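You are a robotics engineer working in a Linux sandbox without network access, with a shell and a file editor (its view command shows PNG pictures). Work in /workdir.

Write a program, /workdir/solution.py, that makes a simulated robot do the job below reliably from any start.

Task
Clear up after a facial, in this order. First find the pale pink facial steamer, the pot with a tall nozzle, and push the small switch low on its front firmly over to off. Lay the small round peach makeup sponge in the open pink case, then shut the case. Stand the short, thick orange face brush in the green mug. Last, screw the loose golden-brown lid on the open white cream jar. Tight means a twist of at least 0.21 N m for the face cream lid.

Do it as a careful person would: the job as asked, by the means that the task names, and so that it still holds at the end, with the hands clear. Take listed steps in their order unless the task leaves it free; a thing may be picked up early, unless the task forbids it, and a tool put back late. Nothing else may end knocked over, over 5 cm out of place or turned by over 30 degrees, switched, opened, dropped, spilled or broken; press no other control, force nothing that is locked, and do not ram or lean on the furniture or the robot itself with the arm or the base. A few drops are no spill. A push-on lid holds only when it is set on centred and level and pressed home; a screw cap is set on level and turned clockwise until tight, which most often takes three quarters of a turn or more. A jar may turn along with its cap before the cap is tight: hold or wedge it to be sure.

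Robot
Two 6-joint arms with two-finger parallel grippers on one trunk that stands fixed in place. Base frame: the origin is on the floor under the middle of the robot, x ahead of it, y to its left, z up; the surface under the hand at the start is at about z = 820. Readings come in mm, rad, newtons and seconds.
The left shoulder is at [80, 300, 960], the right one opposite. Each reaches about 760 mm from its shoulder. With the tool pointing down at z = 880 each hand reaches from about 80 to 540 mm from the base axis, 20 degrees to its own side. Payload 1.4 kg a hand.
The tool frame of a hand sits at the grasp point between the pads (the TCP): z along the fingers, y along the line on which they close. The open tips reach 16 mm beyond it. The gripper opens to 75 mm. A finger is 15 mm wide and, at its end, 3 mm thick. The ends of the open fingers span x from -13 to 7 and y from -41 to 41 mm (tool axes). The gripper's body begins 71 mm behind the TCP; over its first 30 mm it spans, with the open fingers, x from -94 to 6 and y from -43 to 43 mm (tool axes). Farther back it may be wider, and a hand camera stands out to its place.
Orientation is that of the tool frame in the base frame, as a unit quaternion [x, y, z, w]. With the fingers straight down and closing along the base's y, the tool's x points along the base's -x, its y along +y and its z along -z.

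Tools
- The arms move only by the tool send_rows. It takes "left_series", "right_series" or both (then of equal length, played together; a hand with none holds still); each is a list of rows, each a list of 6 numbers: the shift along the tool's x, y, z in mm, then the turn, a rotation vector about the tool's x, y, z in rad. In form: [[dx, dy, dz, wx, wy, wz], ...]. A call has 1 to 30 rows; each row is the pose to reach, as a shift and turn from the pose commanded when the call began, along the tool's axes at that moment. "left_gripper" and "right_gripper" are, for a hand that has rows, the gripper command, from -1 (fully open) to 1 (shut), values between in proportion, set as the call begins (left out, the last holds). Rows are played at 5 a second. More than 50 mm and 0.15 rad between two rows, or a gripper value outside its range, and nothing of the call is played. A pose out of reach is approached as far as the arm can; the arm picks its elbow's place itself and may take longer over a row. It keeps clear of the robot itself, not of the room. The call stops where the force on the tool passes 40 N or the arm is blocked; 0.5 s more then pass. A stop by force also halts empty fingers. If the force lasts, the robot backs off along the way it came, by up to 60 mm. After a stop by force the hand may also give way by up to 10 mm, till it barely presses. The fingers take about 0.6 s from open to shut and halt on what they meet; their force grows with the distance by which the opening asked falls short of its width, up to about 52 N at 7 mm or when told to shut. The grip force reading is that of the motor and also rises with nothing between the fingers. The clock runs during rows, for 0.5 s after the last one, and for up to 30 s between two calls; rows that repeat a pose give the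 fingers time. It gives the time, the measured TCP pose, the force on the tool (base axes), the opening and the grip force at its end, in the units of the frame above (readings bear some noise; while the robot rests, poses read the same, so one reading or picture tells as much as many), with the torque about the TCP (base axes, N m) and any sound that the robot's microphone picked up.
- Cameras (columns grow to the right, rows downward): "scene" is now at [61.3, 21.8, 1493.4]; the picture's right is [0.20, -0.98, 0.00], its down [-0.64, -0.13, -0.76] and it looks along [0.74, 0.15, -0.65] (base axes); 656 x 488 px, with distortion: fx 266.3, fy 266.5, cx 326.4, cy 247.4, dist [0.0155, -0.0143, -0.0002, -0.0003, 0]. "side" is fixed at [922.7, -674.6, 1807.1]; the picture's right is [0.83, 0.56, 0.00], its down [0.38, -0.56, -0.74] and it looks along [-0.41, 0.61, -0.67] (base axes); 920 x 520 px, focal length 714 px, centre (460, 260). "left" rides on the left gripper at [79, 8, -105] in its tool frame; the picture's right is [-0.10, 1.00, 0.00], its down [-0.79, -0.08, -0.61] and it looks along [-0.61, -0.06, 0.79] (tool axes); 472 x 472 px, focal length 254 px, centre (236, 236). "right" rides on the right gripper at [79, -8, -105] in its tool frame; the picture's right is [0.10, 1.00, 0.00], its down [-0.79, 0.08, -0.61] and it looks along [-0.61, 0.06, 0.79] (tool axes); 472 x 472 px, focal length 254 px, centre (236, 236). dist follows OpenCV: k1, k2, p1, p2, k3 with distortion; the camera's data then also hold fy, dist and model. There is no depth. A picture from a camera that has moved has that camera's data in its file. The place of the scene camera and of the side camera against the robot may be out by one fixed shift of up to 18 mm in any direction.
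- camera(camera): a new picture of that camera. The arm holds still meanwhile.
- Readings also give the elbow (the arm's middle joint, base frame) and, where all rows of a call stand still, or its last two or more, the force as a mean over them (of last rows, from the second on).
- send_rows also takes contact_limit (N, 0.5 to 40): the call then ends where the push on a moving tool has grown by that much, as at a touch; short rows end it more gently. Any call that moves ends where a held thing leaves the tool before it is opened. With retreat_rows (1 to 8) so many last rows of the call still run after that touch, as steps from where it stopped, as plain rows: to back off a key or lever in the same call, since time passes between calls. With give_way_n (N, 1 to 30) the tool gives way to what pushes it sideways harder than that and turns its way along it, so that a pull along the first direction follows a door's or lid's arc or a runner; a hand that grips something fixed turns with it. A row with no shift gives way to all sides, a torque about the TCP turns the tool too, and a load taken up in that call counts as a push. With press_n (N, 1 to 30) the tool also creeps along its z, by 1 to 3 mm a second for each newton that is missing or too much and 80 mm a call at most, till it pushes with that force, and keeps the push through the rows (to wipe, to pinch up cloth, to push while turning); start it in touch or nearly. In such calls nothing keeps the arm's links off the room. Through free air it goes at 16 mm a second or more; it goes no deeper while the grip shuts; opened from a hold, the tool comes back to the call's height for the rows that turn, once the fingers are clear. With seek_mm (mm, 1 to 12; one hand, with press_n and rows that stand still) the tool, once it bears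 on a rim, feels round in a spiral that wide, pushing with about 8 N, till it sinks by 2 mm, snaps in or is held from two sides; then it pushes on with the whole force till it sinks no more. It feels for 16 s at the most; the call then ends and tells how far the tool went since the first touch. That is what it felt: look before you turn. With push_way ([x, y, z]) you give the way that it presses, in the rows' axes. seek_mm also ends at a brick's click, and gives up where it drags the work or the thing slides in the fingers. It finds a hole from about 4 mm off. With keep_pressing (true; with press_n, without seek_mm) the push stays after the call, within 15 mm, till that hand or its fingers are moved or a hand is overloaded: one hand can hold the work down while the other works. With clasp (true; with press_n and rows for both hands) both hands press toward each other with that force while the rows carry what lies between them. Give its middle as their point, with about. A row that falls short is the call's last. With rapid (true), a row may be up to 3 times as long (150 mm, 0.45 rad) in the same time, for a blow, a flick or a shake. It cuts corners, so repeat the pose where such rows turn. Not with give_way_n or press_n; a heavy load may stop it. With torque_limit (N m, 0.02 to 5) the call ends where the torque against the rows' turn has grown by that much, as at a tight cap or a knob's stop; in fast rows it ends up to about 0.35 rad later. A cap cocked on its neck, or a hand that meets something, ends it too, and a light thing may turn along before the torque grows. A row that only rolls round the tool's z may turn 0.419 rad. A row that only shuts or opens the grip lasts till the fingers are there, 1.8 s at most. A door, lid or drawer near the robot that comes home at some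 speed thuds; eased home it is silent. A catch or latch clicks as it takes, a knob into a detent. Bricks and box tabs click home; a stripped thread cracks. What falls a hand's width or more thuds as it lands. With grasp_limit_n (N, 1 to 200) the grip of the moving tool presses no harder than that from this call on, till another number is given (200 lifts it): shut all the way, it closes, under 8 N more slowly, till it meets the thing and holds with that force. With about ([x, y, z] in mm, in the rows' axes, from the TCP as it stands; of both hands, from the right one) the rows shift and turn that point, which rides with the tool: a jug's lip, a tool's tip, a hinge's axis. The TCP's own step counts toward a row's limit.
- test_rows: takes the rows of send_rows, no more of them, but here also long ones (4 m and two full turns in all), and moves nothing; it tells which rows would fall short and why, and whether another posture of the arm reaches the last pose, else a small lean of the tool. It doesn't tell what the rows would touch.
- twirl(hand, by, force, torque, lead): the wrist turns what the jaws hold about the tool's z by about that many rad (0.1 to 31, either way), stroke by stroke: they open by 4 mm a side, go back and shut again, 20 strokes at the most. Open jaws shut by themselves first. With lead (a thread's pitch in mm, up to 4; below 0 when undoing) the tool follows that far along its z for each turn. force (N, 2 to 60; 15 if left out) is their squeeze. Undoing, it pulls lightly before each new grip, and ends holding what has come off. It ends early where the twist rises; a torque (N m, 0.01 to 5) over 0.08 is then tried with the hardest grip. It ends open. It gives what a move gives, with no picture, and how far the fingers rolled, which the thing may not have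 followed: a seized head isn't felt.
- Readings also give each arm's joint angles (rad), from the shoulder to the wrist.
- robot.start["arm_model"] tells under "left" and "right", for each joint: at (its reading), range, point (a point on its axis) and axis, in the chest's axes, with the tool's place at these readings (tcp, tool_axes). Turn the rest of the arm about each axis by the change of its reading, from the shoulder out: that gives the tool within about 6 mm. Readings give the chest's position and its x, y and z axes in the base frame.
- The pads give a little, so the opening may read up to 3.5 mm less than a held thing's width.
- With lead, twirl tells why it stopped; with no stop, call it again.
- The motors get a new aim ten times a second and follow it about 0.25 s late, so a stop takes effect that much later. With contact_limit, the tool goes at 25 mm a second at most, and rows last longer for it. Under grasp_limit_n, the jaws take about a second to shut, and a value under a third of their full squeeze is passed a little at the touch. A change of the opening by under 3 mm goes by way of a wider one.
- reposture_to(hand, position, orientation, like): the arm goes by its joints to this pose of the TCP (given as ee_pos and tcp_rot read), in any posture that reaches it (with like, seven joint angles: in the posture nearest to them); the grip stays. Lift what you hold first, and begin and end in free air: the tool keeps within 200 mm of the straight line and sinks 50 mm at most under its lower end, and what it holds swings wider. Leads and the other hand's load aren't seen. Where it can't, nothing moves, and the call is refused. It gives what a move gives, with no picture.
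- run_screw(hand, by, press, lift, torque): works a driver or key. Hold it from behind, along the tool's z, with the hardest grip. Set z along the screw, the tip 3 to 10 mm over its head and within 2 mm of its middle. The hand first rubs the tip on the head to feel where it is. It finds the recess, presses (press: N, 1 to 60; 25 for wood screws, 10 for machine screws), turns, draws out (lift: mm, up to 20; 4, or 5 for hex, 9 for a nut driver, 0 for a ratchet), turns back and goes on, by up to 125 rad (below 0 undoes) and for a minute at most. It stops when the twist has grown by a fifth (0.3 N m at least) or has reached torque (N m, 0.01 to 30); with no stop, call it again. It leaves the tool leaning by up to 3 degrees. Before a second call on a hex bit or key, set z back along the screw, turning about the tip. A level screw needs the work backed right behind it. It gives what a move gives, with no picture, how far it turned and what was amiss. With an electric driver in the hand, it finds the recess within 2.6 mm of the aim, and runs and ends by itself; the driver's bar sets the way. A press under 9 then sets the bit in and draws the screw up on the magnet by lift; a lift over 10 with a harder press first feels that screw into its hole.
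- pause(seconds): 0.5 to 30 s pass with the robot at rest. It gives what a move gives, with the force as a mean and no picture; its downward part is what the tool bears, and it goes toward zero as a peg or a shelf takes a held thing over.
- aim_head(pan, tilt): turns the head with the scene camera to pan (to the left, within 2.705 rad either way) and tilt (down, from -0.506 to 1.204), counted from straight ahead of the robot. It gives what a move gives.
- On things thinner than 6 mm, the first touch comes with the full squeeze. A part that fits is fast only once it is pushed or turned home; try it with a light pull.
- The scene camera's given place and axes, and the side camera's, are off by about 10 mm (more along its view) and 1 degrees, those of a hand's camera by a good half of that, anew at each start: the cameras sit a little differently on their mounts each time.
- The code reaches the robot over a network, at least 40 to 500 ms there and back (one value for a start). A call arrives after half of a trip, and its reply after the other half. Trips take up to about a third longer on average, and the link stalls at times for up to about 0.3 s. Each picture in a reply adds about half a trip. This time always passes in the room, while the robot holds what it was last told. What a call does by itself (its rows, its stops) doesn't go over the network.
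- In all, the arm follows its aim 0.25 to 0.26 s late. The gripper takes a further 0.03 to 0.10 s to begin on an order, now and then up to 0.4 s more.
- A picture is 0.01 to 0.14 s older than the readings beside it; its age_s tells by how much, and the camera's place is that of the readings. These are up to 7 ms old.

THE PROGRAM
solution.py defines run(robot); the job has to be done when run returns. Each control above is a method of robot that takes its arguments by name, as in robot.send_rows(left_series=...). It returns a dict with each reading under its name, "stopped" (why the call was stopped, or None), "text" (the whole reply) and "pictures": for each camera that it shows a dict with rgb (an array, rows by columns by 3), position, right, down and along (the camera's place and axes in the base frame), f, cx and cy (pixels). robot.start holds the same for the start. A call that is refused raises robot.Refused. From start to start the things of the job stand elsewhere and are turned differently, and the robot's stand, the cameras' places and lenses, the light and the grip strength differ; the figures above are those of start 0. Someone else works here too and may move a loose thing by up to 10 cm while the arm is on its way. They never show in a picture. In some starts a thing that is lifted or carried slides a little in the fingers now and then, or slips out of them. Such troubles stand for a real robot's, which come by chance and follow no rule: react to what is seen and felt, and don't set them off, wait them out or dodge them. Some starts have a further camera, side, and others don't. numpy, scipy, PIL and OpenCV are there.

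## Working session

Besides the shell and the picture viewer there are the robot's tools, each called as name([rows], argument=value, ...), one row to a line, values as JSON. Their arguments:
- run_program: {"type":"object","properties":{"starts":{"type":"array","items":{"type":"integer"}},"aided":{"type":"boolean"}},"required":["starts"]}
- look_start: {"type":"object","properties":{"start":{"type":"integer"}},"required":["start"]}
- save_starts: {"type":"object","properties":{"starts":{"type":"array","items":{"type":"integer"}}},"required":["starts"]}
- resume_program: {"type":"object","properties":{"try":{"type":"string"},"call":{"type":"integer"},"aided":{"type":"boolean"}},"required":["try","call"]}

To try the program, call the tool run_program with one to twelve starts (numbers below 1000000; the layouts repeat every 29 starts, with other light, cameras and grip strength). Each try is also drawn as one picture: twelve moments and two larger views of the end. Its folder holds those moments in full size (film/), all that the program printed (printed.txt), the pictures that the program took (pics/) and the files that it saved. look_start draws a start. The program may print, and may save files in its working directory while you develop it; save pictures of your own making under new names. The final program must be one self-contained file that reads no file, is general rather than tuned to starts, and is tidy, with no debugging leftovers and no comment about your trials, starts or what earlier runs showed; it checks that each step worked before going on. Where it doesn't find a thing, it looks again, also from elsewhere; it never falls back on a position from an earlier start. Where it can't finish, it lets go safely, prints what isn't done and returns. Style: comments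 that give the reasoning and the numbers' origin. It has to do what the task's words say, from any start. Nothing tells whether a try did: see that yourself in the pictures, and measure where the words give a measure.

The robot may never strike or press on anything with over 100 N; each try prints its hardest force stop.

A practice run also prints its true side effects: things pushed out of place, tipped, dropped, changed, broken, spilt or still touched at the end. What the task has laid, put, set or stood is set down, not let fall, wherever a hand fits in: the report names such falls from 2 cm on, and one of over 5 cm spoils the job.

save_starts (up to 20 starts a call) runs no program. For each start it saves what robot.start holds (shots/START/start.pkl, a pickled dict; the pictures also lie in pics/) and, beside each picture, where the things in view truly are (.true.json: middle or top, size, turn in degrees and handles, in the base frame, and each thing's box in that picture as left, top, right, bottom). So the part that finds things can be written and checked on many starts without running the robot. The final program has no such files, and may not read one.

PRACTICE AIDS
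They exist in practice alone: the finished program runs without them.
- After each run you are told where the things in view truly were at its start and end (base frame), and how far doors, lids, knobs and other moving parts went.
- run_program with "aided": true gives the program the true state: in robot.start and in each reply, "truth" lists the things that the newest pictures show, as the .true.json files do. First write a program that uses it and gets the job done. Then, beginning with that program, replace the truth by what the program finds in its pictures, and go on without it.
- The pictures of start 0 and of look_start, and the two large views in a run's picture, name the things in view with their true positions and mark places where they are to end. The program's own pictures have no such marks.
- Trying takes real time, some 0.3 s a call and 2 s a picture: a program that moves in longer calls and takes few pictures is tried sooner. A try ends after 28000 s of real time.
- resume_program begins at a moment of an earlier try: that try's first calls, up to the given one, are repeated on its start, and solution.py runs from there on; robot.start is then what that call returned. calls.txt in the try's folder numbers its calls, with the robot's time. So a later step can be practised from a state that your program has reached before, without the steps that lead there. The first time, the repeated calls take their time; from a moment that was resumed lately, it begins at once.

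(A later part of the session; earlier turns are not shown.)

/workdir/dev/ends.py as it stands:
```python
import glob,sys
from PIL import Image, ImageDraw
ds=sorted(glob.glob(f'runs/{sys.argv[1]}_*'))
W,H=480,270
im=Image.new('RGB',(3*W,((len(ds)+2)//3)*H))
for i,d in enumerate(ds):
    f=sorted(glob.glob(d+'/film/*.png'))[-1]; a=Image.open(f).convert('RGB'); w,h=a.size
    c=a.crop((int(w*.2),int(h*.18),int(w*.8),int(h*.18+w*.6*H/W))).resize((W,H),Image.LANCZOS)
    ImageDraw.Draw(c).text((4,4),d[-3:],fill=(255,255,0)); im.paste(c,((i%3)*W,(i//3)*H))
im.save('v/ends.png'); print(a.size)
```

run_program(starts=[324,325,326,327,328,329,330,331,332])

```text
start 324: the program ran to its end; ended at 391 s after 209 calls; force stops 0; side effects: none; picture: runs/045_start324/film.png
truly, at the start (base frame, mm): steamer switch middle [726.0, 215.0, 836.0], turned to 9.0 degrees (shut -9.0, open 9.0); makeup sponge middle [610.0, 80.0, 834.0]; travel soap case top [485.0, 55.0, 823.0], turned -171.0 degrees; travel soap case lid middle [491.0, 15.0, 892.0], turned to 100.0 degrees (shut 0.0, open 140.0); silicone face brush middle [507.0, 212.0, 879.0], turned 76.0 degrees; face cream jar middle [413.0, 370.0, 843.0], turned 164.0 degrees; electric toothbrush middle [419.0, -330.0, 840.0], turned -90.0 degrees; mouthwash bottle middle [450.0, -400.0, 904.0], turned -90.0 degrees; mouthwash cap middle [450.0, -400.0, 982.0], turned -90.0 degrees; electric toothbrush middle [429.0, -445.0, 840.0], turned -90.0 degrees; face cream lid middle [470.0, 140.0, 826.0], turned -90.0 degrees; hand soap bottle middle [520.0, -500.0, 886.0], turned -90.0 degrees; hand soap pump middle [509.0, -500.0, 975.0], slid to -0.0 (shut 0.0, open 12.0); travel soap case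 middle [485.0, 55.0, 838.0], turned -171.0 degrees; nail polish cap middle [650.0, -150.0, 858.0], turned -90.0 degrees; nail polish bottle middle [650.0, -150.0, 837.0], turned -90.0 degrees
truly, at the end (base frame, mm): steamer switch middle [726.0, 215.0, 836.0], turned to -9.0 degrees (shut -9.0, open 9.0); makeup sponge middle [484.0, 56.0, 838.0]; travel soap case top [485.0, 57.0, 823.0], turned -172.0 degrees; travel soap case lid middle [485.0, 58.0, 859.0], turned to -0.0 degrees (shut 0.0, open 140.0); silicone face brush middle [507.0, 602.0, 883.0], turned 136.0 degrees; mint mug top [506.0, 602.0, 824.0], turned 159.0 degrees; face cream jar middle [421.0, 363.0, 843.0], turned 158.0 degrees; mouthwash cap middle [450.0, -400.0, 982.0], turned -90.0 degrees; face cream lid middle [421.0, 363.0, 864.0], turned 174.0 degrees; toothbrush middle [450.0, -601.0, 827.0], turned -90.0 degrees; mouthwash bottle middle [450.0, -400.0, 904.0], turned -90.0 degrees; hand soap pump middle [509.0, -500.0, 975.0], slid to -0.0 (shut 0.0, open 12.0)
truly, parts that move: steamer switch turns from -9 (shut) to 9 (open) degrees: 9 at the start, -9 to 9 on the way, -9 at the end; travel soap case lid turns from 0 (shut) to 140 (open) degrees: 100 at the start, -0 to 100 on the way, -0 at the end; hand soap pump slides from 0 (shut) to 12 (open) mm: -0 at the start, -0 to -0 on the way, -0 at the end; left bench drawer slides from 0 (shut) to 400 (open) mm: 0 at the start, 0 to 0 on the way, 0 at the end; ultrasonic start key slides from 0 (shut) to 3 (open) mm: -0 at the start, -0 to -0 on the way, -0 at the end; steamer nozzle turns from 0 (shut) to 45 (open) degrees: -0 at the start, -0 to -0 on the way, -0 at the end; UV start key slides from 0 (shut) to 3 (open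) mm: -0 at the start, -0 to -0 on the way, -0 at the end; middle bench drawer slides from 0 (shut) to 400 (open) mm: 0 at the start, 0 to 0 on the way, 0 at the end
All done.  The lid bore a twist of 0.30 N m.

start 325: the program ran to its end; ended at 408 s after 226 calls; force stops 0; side effects: none; picture: runs/045_start325/film.png
truly, at the start (base frame, mm): steamer switch middle [726.0, 215.0, 836.0], turned to 9.0 degrees (shut -9.0, open 9.0); makeup sponge middle [610.0, 80.0, 834.0]; travel soap case top [421.0, -46.0, 823.0], turned -163.0 degrees; travel soap case lid middle [433.0, -85.0, 892.0], turned to 100.0 degrees (shut 0.0, open 140.0); silicone face brush middle [514.0, 367.0, 879.0], turned -118.0 degrees; face cream jar middle [560.0, 178.0, 843.0], turned 179.0 degrees; electric toothbrush middle [419.0, -330.0, 840.0], turned -90.0 degrees; mouthwash bottle middle [450.0, -400.0, 904.0], turned -90.0 degrees; mouthwash cap middle [450.0, -400.0, 982.0], turned -90.0 degrees; electric toothbrush middle [429.0, -445.0, 840.0], turned -90.0 degrees; face cream lid middle [470.0, 140.0, 826.0], turned -90.0 degrees; tooth mug middle [370.0, 526.0, 869.0], turned 108.0 degrees; hand soap bottle middle [520.0, -500.0, 886.0], turned -90.0 degrees; hand soap pump middle [509.0, -500.0, 975.0], slid to -0.0 (shut 0.0, open 12.0); travel soap case middle [421.0, -46.0, 838.0], turned -163.0 degrees; nail polish cap middle [650.0, -150.0, 858.0], turned -90.0 degrees
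truly, at the end (base frame, mm): steamer switch middle [726.0, 215.0, 836.0], turned to -9.0 degrees (shut -9.0, open 9.0); makeup sponge middle [418.0, -48.0, 838.0]; travel soap case top [421.0, -45.0, 823.0], turned -163.0 degrees; travel soap case lid middle [420.0, -44.0, 859.0], turned to -0.0 degrees (shut 0.0, open 140.0); silicone face brush middle [375.0, 511.0, 883.0], turned -87.0 degrees; face cream jar middle [557.0, 181.0, 843.0], turned 169.0 degrees; tooth mug middle [370.0, 526.0, 869.0], turned 108.0 degrees; mouthwash cap middle [450.0, -400.0, 982.0], turned -90.0 degrees; mouthwash bottle middle [450.0, -400.0, 904.0], turned -90.0 degrees; toothbrush middle [450.0, -601.0, 827.0], turned -90.0 degrees
truly, parts that move: steamer switch turns from -9 (shut) to 9 (open) degrees: 9 at the start, -9 to 9 on the way, -9 at the end; travel soap case lid turns from 0 (shut) to 140 (open) degrees: 100 at the start, 0 to 100 on the way, -0 at the end; hand soap pump slides from 0 (shut) to 12 (open) mm: -0 at the start, -0 to -0 on the way, -0 at the end; left bench drawer slides from 0 (shut) to 400 (open) mm: 0 at the start, 0 to 0 on the way, 0 at the end; UV start key slides from 0 (shut) to 3 (open) mm: -0 at the start, -0 to -0 on the way, -0 at the end; steamer nozzle turns from 0 (shut) to 45 (open) degrees: -0 at the start, -0 to -0 on the way, -0 at the end; middle bench drawer slides from 0 (shut) to 400 (open) mm: 0 at the start, 0 to 0 on the way, 0 at the end
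All done.  The lid bore a twist of 0.32 N m.

start 326: the program ran to its end; ended at 421 s after 223 calls; force stops 0; side effects: none; picture: runs/045_start326/film.png
truly, at the start (base frame, mm): steamer switch middle [726.0, 165.0, 836.0], turned to 9.0 degrees (shut -9.0, open 9.0); makeup sponge middle [610.0, 30.0, 834.0]; travel soap case top [474.0, -99.0, 823.0], turned -147.0 degrees; travel soap case lid middle [496.0, -133.0, 892.0], turned to 100.0 degrees (shut 0.0, open 140.0); silicone face brush middle [455.0, 345.0, 879.0], turned -66.0 degrees; mint mug top [444.0, 474.0, 824.0], turned -172.0 degrees; face cream jar middle [493.0, 219.0, 843.0], turned -172.0 degrees; electric toothbrush middle [419.0, -380.0, 840.0], turned -90.0 degrees; mouthwash bottle middle [450.0, -450.0, 904.0], turned -90.0 degrees; mouthwash cap middle [450.0, -450.0, 982.0], turned -90.0 degrees; tooth mug middle [428.0, 472.0, 869.0], turned -172.0 degrees; electric toothbrush middle [429.0, -495.0, 840.0], turned -90.0 degrees; travel soap case middle [474.0, -99.0, 838.0], turned -147.0 degrees; face cream lid middle [470.0, 90.0, 826.0], turned -90.0 degrees; nail polish cap middle [650.0, -200.0, 858.0], turned -90.0 degrees; nail polish bottle middle [650.0, -200.0, 837.0], turned -90.0 degrees
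truly, at the end (base frame, mm): steamer switch middle [726.0, 165.0, 836.0], turned to -9.0 degrees (shut -9.0, open 9.0); makeup sponge middle [474.0, -101.0, 838.0]; travel soap case top [475.0, -100.0, 823.0], turned -146.0 degrees; travel soap case lid middle [475.0, -100.0, 859.0], turned to -0.0 degrees (shut 0.0, open 140.0); silicone face brush middle [445.0, 475.0, 883.0], turned -27.0 degrees; face cream jar middle [489.0, 217.0, 843.0], turned 177.0 degrees; tooth mug middle [428.0, 472.0, 869.0], turned -172.0 degrees; mouthwash bottle middle [450.0, -450.0, 904.0], turned -90.0 degrees; hand soap pump middle [509.0, -550.0, 975.0], slid to -0.0 (shut 0.0, open 12.0); toothbrush middle [450.0, -651.0, 827.0], turned -90.0 degrees; electric toothbrush middle [429.0, -495.0, 840.0], turned -90.0 degrees
truly, parts that move: steamer switch turns from -9 (shut) to 9 (open) degrees: 9 at the start, -9 to 9 on the way, -9 at the end; travel soap case lid turns from 0 (shut) to 140 (open) degrees: 100 at the start, -0 to 100 on the way, -0 at the end; hand soap pump slides from 0 (shut) to 12 (open) mm: -0 at the start, -0 to -0 on the way, -0 at the end; left bench drawer slides from 0 (shut) to 400 (open) mm: 0 at the start, 0 to 0 on the way, 0 at the end; middle bench drawer slides from 0 (shut) to 400 (open) mm: 0 at the start, 0 to 0 on the way, 0 at the end; steamer nozzle turns from 0 (shut) to 45 (open) degrees: -0 at the start, -0 to -0 on the way, -0 at the end; UV start key slides from 0 (shut) to 3 (open) mm: -0 at the start, -0 to -0 on the way, -0 at the end; toothbrush key slides from 0 (shut) to 3 (open) mm: 0.3 at the start, 0.3 to 0.3 on the way, 0.3 at the end
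All done.  The lid bore a twist of 0.30 N m.

start 327: the program ran to its end; ended at 335 s after 183 calls; force stops 0; side effects: none; picture: runs/045_start327/film.png
truly, at the start (base frame, mm): steamer switch middle [776.0, 215.0, 836.0], turned to 9.0 degrees (shut -9.0, open 9.0); makeup sponge middle [660.0, 80.0, 834.0]; travel soap case top [430.0, -5.0, 823.0], turned -155.0 degrees; travel soap case lid middle [447.0, -42.0, 892.0], turned to 100.0 degrees (shut 0.0, open 140.0); silicone face brush middle [552.0, 237.0, 879.0], turned -144.0 degrees; mint mug top [573.0, 490.0, 824.0], turned -165.0 degrees; face cream jar middle [440.0, 338.0, 843.0], turned 1.0 degrees; mouthwash bottle middle [500.0, -400.0, 904.0], turned -90.0 degrees; electric toothbrush middle [469.0, -330.0, 840.0], turned -90.0 degrees; mouthwash cap middle [500.0, -400.0, 982.0], turned -90.0 degrees; electric toothbrush middle [479.0, -445.0, 840.0], turned -90.0 degrees; face cream lid middle [520.0, 140.0, 826.0], turned -90.0 degrees; tooth mug middle [558.0, 486.0, 869.0], turned -165.0 degrees; hand soap bottle middle [570.0, -500.0, 886.0], turned -90.0 degrees; hand soap pump middle [559.0, -500.0, 975.0], slid to -0.0 (shut 0.0, open 12.0); travel soap case middle [430.0, -5.0, 838.0], turned -155.0 degrees
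truly, at the end (base frame, mm): steamer switch middle [776.0, 215.0, 836.0], turned to -9.0 degrees (shut -9.0, open 9.0); makeup sponge middle [428.0, -6.0, 838.0]; travel soap case top [430.0, -4.0, 823.0], turned -155.0 degrees; travel soap case lid middle [429.0, -3.0, 859.0], turned to -0.0 degrees (shut 0.0, open 140.0); silicone face brush middle [570.0, 489.0, 883.0], turned -104.0 degrees; mint mug top [573.0, 490.0, 824.0], turned -165.0 degrees; face cream jar middle [441.0, 335.0, 843.0], turned -1.0 degrees; face cream lid middle [441.0, 335.0, 864.0], turned 114.0 degrees
truly, parts that move: steamer switch turns from -9 (shut) to 9 (open) degrees: 9 at the start, -9 to 9 on the way, -9 at the end; travel soap case lid turns from 0 (shut) to 140 (open) degrees: 100 at the start, 0 to 100 on the way, -0 at the end; hand soap pump slides from 0 (shut) to 12 (open) mm: -0 at the start, -0 to -0 on the way, -0 at the end; left bench drawer slides from 0 (shut) to 400 (open) mm: 0 at the start, 0 to 0 on the way, 0 at the end; steamer nozzle turns from 0 (shut) to 45 (open) degrees: -0 at the start, -0 to -0 on the way, -0 at the end; middle bench drawer slides from 0 (shut) to 400 (open) mm: 0 at the start, 0 to 0 on the way, 0 at the end; UV steriliser lid turns from 0 (shut) to 100 (open) degrees: -0 at the start, -0 to -0 on the way, -0 at the end; UV start key slides from 0 (shut) to 3 (open) mm: -0 at the start, -0 to -0 on the way, -0 at the end
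All done.  The lid bore a twist of 0.30 N m.

start 328: the program ran to its end; ended at 375 s after 212 calls; force stops 0; side effects: none; picture: runs/045_start328/film.png
truly, at the start (base frame, mm): steamer switch middle [726.0, 165.0, 836.0], turned to 9.0 degrees (shut -9.0, open 9.0); makeup sponge middle [610.0, 30.0, 834.0]; travel soap case top [373.0, -110.0, 823.0], turned -97.0 degrees; travel soap case lid middle [413.0, -115.0, 892.0], turned to 100.0 degrees (shut 0.0, open 140.0); silicone face brush middle [542.0, 327.0, 879.0], turned -180.0 degrees; face cream jar middle [465.0, 213.0, 843.0], turned 151.0 degrees; electric toothbrush middle [419.0, -380.0, 840.0], turned -90.0 degrees; mouthwash bottle middle [450.0, -450.0, 904.0], turned -90.0 degrees; mouthwash cap middle [450.0, -450.0, 982.0], turned -90.0 degrees; travel soap case middle [373.0, -110.0, 838.0], turned -97.0 degrees; electric toothbrush middle [429.0, -495.0, 840.0], turned -90.0 degrees; face cream lid middle [470.0, 90.0, 826.0], turned -90.0 degrees; tooth mug middle [440.0, 540.0, 869.0], turned -144.0 degrees; folded glasses middle [650.0, 420.0, 841.0], turned -85.0 degrees; nail polish cap middle [650.0, -200.0, 858.0], turned -90.0 degrees; hand soap bottle middle [520.0, -550.0, 886.0], turned -90.0 degrees
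truly, at the end (base frame, mm): steamer switch middle [726.0, 165.0, 836.0], turned to -9.0 degrees (shut -9.0, open 9.0); makeup sponge middle [377.0, -112.0, 838.0]; travel soap case top [373.0, -110.0, 823.0], turned -97.0 degrees; travel soap case lid middle [373.0, -110.0, 859.0], turned to -0.0 degrees (shut 0.0, open 140.0); silicone face brush middle [453.0, 550.0, 883.0], turned -150.0 degrees; mint mug top [453.0, 549.0, 824.0], turned -144.0 degrees; face cream jar middle [463.0, 213.0, 843.0], turned 152.0 degrees; tooth mug middle [440.0, 540.0, 869.0], turned -144.0 degrees; mouthwash cap middle [450.0, -450.0, 982.0], turned -90.0 degrees; mouthwash bottle middle [450.0, -450.0, 904.0], turned -90.0 degrees; toothbrush middle [450.0, -651.0, 827.0], turned -90.0 degrees; hand soap pump middle [509.0, -550.0, 975.0], slid to -0.0 (shut 0.0, open 12.0)
truly, parts that move: steamer switch turns from -9 (shut) to 9 (open) degrees: 9 at the start, -9 to 9 on the way, -9 at the end; travel soap case lid turns from 0 (shut) to 140 (open) degrees: 100 at the start, -0 to 100 on the way, -0 at the end; hand soap pump slides from 0 (shut) to 12 (open) mm: -0 at the start, -0 to -0 on the way, -0 at the end; left bench drawer slides from 0 (shut) to 400 (open) mm: 0 at the start, 0 to 0 on the way, 0 at the end; UV start key slides from 0 (shut) to 3 (open) mm: -0 at the start, -0 to -0 on the way, -0 at the end; middle bench drawer slides from 0 (shut) to 400 (open) mm: 0 at the start, 0 to 0 on the way, 0 at the end; steamer nozzle turns from 0 (shut) to 45 (open) degrees: -0 at the start, -0 to -0 on the way, -0 at the end; toothbrush key slides from 0 (shut) to 3 (open) mm: 0.3 at the start, 0.3 to 0.3 on the way, 0.3 at the end
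All done.  The lid bore a twist of 0.31 N m.

start 329: the program ran to its end; ended at 399 s after 216 calls; force stops 0; side effects: none; picture: runs/045_start329/film.png
truly, at the start (base frame, mm): steamer switch middle [726.0, 115.0, 836.0], turned to 9.0 degrees (shut -9.0, open 9.0); makeup sponge middle [610.0, -20.0, 834.0]; travel soap case top [464.0, -162.0, 823.0], turned 140.0 degrees; travel soap case lid middle [438.0, -193.0, 892.0], turned to 100.0 degrees (shut 0.0, open 140.0); silicone face brush middle [606.0, 203.0, 879.0], turned -67.0 degrees; mint mug top [527.0, 525.0, 824.0], turned -98.0 degrees; face cream jar middle [480.0, 249.0, 843.0], turned -70.0 degrees; travel soap case middle [464.0, -162.0, 838.0], turned 140.0 degrees; electric toothbrush middle [419.0, -430.0, 840.0], turned -90.0 degrees; mouthwash bottle middle [450.0, -500.0, 904.0], turned -90.0 degrees; mouthwash cap middle [450.0, -500.0, 982.0], turned -90.0 degrees; tooth mug middle [525.0, 510.0, 869.0], turned -98.0 degrees; folded glasses middle [650.0, 370.0, 841.0], turned -85.0 degrees; nail polish cap middle [650.0, -250.0, 858.0], turned -90.0 degrees; nail polish bottle middle [650.0, -250.0, 837.0], turned -90.0 degrees; electric toothbrush middle [429.0, -545.0, 840.0], turned -90.0 degrees
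truly, at the end (base frame, mm): steamer switch middle [726.0, 115.0, 836.0], turned to -9.0 degrees (shut -9.0, open 9.0); makeup sponge middle [463.0, -163.0, 838.0]; travel soap case top [465.0, -161.0, 823.0], turned 140.0 degrees; travel soap case lid middle [465.0, -161.0, 859.0], turned to -0.0 degrees (shut 0.0, open 140.0); silicone face brush middle [528.0, 528.0, 883.0], turned -27.0 degrees; mint mug top [527.0, 525.0, 824.0], turned -98.0 degrees; face cream jar middle [478.0, 250.0, 843.0], turned -74.0 degrees; mouthwash cap middle [450.0, -500.0, 982.0], turned -90.0 degrees; mouthwash bottle middle [450.0, -500.0, 904.0], turned -90.0 degrees; hand soap pump middle [509.0, -600.0, 975.0], slid to -0.0 (shut 0.0, open 12.0); toothbrush middle [450.0, -701.0, 827.0], turned -90.0 degrees
truly, parts that move: steamer switch turns from -9 (shut) to 9 (open) degrees: 9 at the start, -9 to 9 on the way, -9 at the end; travel soap case lid turns from 0 (shut) to 140 (open) degrees: 100 at the start, -0 to 100 on the way, -0 at the end; middle bench drawer slides from 0 (shut) to 400 (open) mm: 0 at the start, 0 to 0 on the way, 0 at the end; hand soap pump slides from 0 (shut) to 12 (open) mm: -0 at the start, -0 to -0 on the way, -0 at the end; left bench drawer slides from 0 (shut) to 400 (open) mm: 0 at the start, 0 to 0 on the way, 0 at the end; ultrasonic start key slides from 0 (shut) to 3 (open) mm: -0 at the start, -0 to -0 on the way, -0 at the end; UV start key slides from 0 (shut) to 3 (open) mm: -0 at the start, -0 to -0 on the way, -0 at the end; steamer nozzle turns from 0 (shut) to 45 (open) degrees: -0 at the start, -0 to -0 on the way, -0 at the end
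All done.  The lid bore a twist of 0.34 N m.

start 330: the program ran to its end; ended at 421 s after 204 calls; force stops 0; side effects: none; picture: runs/045_start330/film.png
truly, at the start (base frame, mm): steamer switch middle [676.0, 165.0, 836.0], turned to 9.0 degrees (shut -9.0, open 9.0); makeup sponge middle [560.0, 30.0, 834.0]; travel soap case top [371.0, -161.0, 823.0], turned 51.0 degrees; travel soap case lid middle [339.0, -136.0, 892.0], turned to 100.0 degrees (shut 0.0, open 140.0); silicone face brush middle [468.0, 337.0, 879.0], turned -132.0 degrees; mint mug top [453.0, 460.0, 824.0], turned 131.0 degrees; face cream jar middle [533.0, 227.0, 843.0], turned 148.0 degrees; electric toothbrush middle [369.0, -380.0, 840.0], turned -90.0 degrees; mouthwash bottle middle [400.0, -450.0, 904.0], turned -90.0 degrees; travel soap case middle [371.0, -161.0, 838.0], turned 51.0 degrees; electric toothbrush middle [379.0, -495.0, 840.0], turned -90.0 degrees; tooth mug middle [443.0, 472.0, 869.0], turned 131.0 degrees; nail polish cap middle [600.0, -200.0, 858.0], turned -90.0 degrees; nail polish bottle middle [600.0, -200.0, 837.0], turned -90.0 degrees; face cream lid middle [420.0, 90.0, 826.0], turned -90.0 degrees; hand soap bottle middle [470.0, -550.0, 886.0], turned -90.0 degrees
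truly, at the end (base frame, mm): steamer switch middle [676.0, 165.0, 836.0], turned to -9.0 degrees (shut -9.0, open 9.0); makeup sponge middle [371.0, -160.0, 838.0]; travel soap case top [372.0, -162.0, 823.0], turned 52.0 degrees; travel soap case lid middle [373.0, -162.0, 859.0], turned to -0.0 degrees (shut 0.0, open 140.0); silicone face brush middle [452.0, 461.0, 883.0], turned -91.0 degrees; mint mug top [453.0, 460.0, 824.0], turned 131.0 degrees; face cream jar middle [530.0, 226.0, 843.0], turned 145.0 degrees; mouthwash bottle middle [400.0, -450.0, 904.0], turned -90.0 degrees; hand soap pump middle [459.0, -550.0, 975.0], slid to -0.0 (shut 0.0, open 12.0); toothbrush middle [400.0, -651.0, 827.0], turned -90.0 degrees; electric toothbrush middle [379.0, -495.0, 840.0], turned -90.0 degrees; hand soap bottle middle [470.0, -550.0, 886.0], turned -90.0 degrees; electric toothbrush middle [369.0, -380.0, 840.0], turned -90.0 degrees; tooth mug middle [443.0, 472.0, 869.0], turned 131.0 degrees
truly, parts that move: steamer switch turns from -9 (shut) to 9 (open) degrees: 9 at the start, -9 to 9 on the way, -9 at the end; travel soap case lid turns from 0 (shut) to 140 (open) degrees: 100 at the start, -0 to 100 on the way, -0 at the end; hand soap pump slides from 0 (shut) to 12 (open) mm: -0 at the start, -0 to -0 on the way, -0 at the end; left bench drawer slides from 0 (shut) to 400 (open) mm: 0 at the start, 0 to 0 on the way, 0 at the end; UV start key slides from 0 (shut) to 3 (open) mm: -0 at the start, -0 to -0 on the way, -0 at the end; steamer nozzle turns from 0 (shut) to 45 (open) degrees: -0 at the start, -0 to -0 on the way, -0 at the end; middle bench drawer slides from 0 (shut) to 400 (open) mm: 0 at the start, 0 to 0 on the way, 0 at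 the end; toothbrush key slides from 0 (shut) to 3 (open) mm: 0.3 at the start, 0.3 to 0.3 on the way, 0.3 at the end
All done.  The lid bore a twist of 0.30 N m.

start 331: the program ran to its end; ended at 327 s after 182 calls; force stops 0; side effects: none; picture: runs/045_start331/film.png
truly, at the start (base frame, mm): steamer switch middle [726.0, 165.0, 836.0], turned to 9.0 degrees (shut -9.0, open 9.0); makeup sponge middle [610.0, 30.0, 834.0]; travel soap case top [531.0, -162.0, 823.0], turned -169.0 degrees; travel soap case lid middle [539.0, -202.0, 892.0], turned to 100.0 degrees (shut 0.0, open 140.0); silicone face brush middle [423.0, 325.0, 879.0], turned -156.0 degrees; mint mug top [471.0, 447.0, 824.0], turned -18.0 degrees; face cream jar middle [357.0, 193.0, 843.0], turned 44.0 degrees; electric toothbrush middle [419.0, -380.0, 840.0], turned -90.0 degrees; mouthwash bottle middle [450.0, -450.0, 904.0], turned -90.0 degrees; tooth mug middle [486.0, 442.0, 869.0], turned -18.0 degrees; mouthwash cap middle [450.0, -450.0, 982.0], turned -90.0 degrees; travel soap case middle [531.0, -162.0, 838.0], turned -169.0 degrees; electric toothbrush middle [429.0, -495.0, 840.0], turned -90.0 degrees; face cream lid middle [470.0, 90.0, 826.0], turned -90.0 degrees; nail polish cap middle [650.0, -200.0, 858.0], turned -90.0 degrees; folded glasses middle [650.0, 420.0, 841.0], turned -85.0 degrees
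truly, at the end (base frame, mm): steamer switch middle [726.0, 165.0, 836.0], turned to -9.0 degrees (shut -9.0, open 9.0); makeup sponge middle [531.0, -166.0, 838.0]; travel soap case top [531.0, -162.0, 823.0], turned -169.0 degrees; travel soap case lid middle [531.0, -161.0, 859.0], turned to -0.0 degrees (shut 0.0, open 140.0); silicone face brush middle [472.0, 447.0, 883.0], turned -166.0 degrees; face cream jar middle [363.0, 187.0, 843.0], turned 40.0 degrees; mouthwash bottle middle [450.0, -450.0, 904.0], turned -90.0 degrees; tooth mug middle [486.0, 442.0, 869.0], turned -18.0 degrees; toothbrush middle [450.0, -651.0, 827.0], turned -90.0 degrees
truly, parts that move: steamer switch turns from -9 (shut) to 9 (open) degrees: 9 at the start, -9 to 9 on the way, -9 at the end; travel soap case lid turns from 0 (shut) to 140 (open) degrees: 100 at the start, -0 to 100.1 on the way, -0 at the end; left bench drawer slides from 0 (shut) to 400 (open) mm: 0 at the start, 0 to 0 on the way, 0 at the end; middle bench drawer slides from 0 (shut) to 400 (open) mm: 0 at the start, 0 to 0 on the way, 0 at the end; steamer nozzle turns from 0 (shut) to 45 (open) degrees: -0 at the start, -0 to -0 on the way, -0 at the end; UV start key slides from 0 (shut) to 3 (open) mm: -0 at the start, -0 to -0 on the way, -0 at the end; toothbrush key slides from 0 (shut) to 3 (open) mm: 0.3 at the start, 0.3 to 0.3 on the way, 0.3 at the end; ultrasonic start key slides from 0 (shut) to 3 (open) mm: -0 at the start, -0 to -0 on the way, -0 at the end
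All done.  The lid bore a twist of 0.30 N m.

start 332: the program ran to its end; ended at 409 s after 204 calls; force stops 0; side effects: none; picture: runs/045_start332/film.png
truly, at the start (base frame, mm): steamer switch middle [726.0, 165.0, 836.0], turned to 9.0 degrees (shut -9.0, open 9.0); makeup sponge middle [610.0, 30.0, 834.0]; travel soap case top [399.0, -7.0, 823.0], turned 13.0 degrees; travel soap case lid middle [390.0, 33.0, 892.0], turned to 100.0 degrees (shut 0.0, open 140.0); silicone face brush middle [604.0, 242.0, 879.0], turned 77.0 degrees; mint mug top [469.0, 490.0, 824.0], turned 31.0 degrees; face cream jar middle [457.0, 295.0, 843.0], turned -49.0 degrees; electric toothbrush middle [419.0, -380.0, 840.0], turned -90.0 degrees; mouthwash bottle middle [450.0, -450.0, 904.0], turned -90.0 degrees; tooth mug middle [482.0, 498.0, 869.0], turned 31.0 degrees; electric toothbrush middle [429.0, -495.0, 840.0], turned -90.0 degrees; face cream lid middle [470.0, 90.0, 826.0], turned -90.0 degrees; nail polish cap middle [650.0, -200.0, 858.0], turned -90.0 degrees; hand soap bottle middle [520.0, -550.0, 886.0], turned -90.0 degrees; nail polish bottle middle [650.0, -200.0, 837.0], turned -90.0 degrees; folded glasses middle [650.0, 420.0, 841.0], turned -85.0 degrees
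truly, at the end (base frame, mm): steamer switch middle [726.0, 165.0, 836.0], turned to -9.0 degrees (shut -9.0, open 9.0); makeup sponge middle [400.0, -11.0, 838.0]; travel soap case top [400.0, -9.0, 823.0], turned 13.0 degrees; travel soap case lid middle [400.0, -9.0, 859.0], turned to -0.0 degrees (shut 0.0, open 140.0); silicone face brush middle [465.0, 488.0, 883.0], turned 107.0 degrees; mint mug top [469.0, 490.0, 824.0], turned 31.0 degrees; face cream jar middle [457.0, 292.0, 843.0], turned -68.0 degrees; mouthwash cap middle [450.0, -450.0, 982.0], turned -90.0 degrees; mouthwash bottle middle [450.0, -450.0, 904.0], turned -90.0 degrees; hand soap pump middle [509.0, -550.0, 975.0], slid to -0.0 (shut 0.0, open 12.0); toothbrush middle [450.0, -651.0, 827.0], turned -90.0 degrees; electric toothbrush middle [429.0, -495.0, 840.0], turned -90.0 degrees; tooth mug middle [482.0, 498.0, 869.0], turned 31.0 degrees
truly, parts that move: steamer switch turns from -9 (shut) to 9 (open) degrees: 9 at the start, -9 to 9 on the way, -9 at the end; travel soap case lid turns from 0 (shut) to 140 (open) degrees: 100 at the start, -0 to 100 on the way, -0 at the end; hand soap pump slides from 0 (shut) to 12 (open) mm: -0 at the start, -0 to -0 on the way, -0 at the end; left bench drawer slides from 0 (shut) to 400 (open) mm: 0 at the start, 0 to 0 on the way, 0 at the end; UV start key slides from 0 (shut) to 3 (open) mm: -0 at the start, -0 to -0 on the way, -0 at the end; middle bench drawer slides from 0 (shut) to 400 (open) mm: 0 at the start, 0 to 0 on the way, 0 at the end; steamer nozzle turns from 0 (shut) to 45 (open) degrees: -0 at the start, -0 to -0 on the way, -0 at the end; ultrasonic start key slides from 0 (shut) to 3 (open) mm: -0 at the start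, -0 to -0 on the way, -0 at the end
All done.  The lid bore a twist of 0.30 N m.
```

```bash
cd /workdir && md5sum solution.py && ls -d runs/04[4-9]_* | tr '\n' ' '; python3 dev/ends.py 045
```

```text
ac60450a9453f5164005659cec553ccb  solution.py
runs/044_start312 runs/044_start313 runs/044_start314 runs/044_start315 runs/044_start316 runs/044_start317 runs/044_start318 runs/044_start319 runs/044_start320 runs/044_start321 runs/044_start322 runs/044_start323 runs/045_start324 runs/045_start325 runs/045_start326 runs/045_start327 runs/045_start328 runs/045_start329 runs/045_start330 runs/045_start331 runs/045_start332 (640, 400)
```

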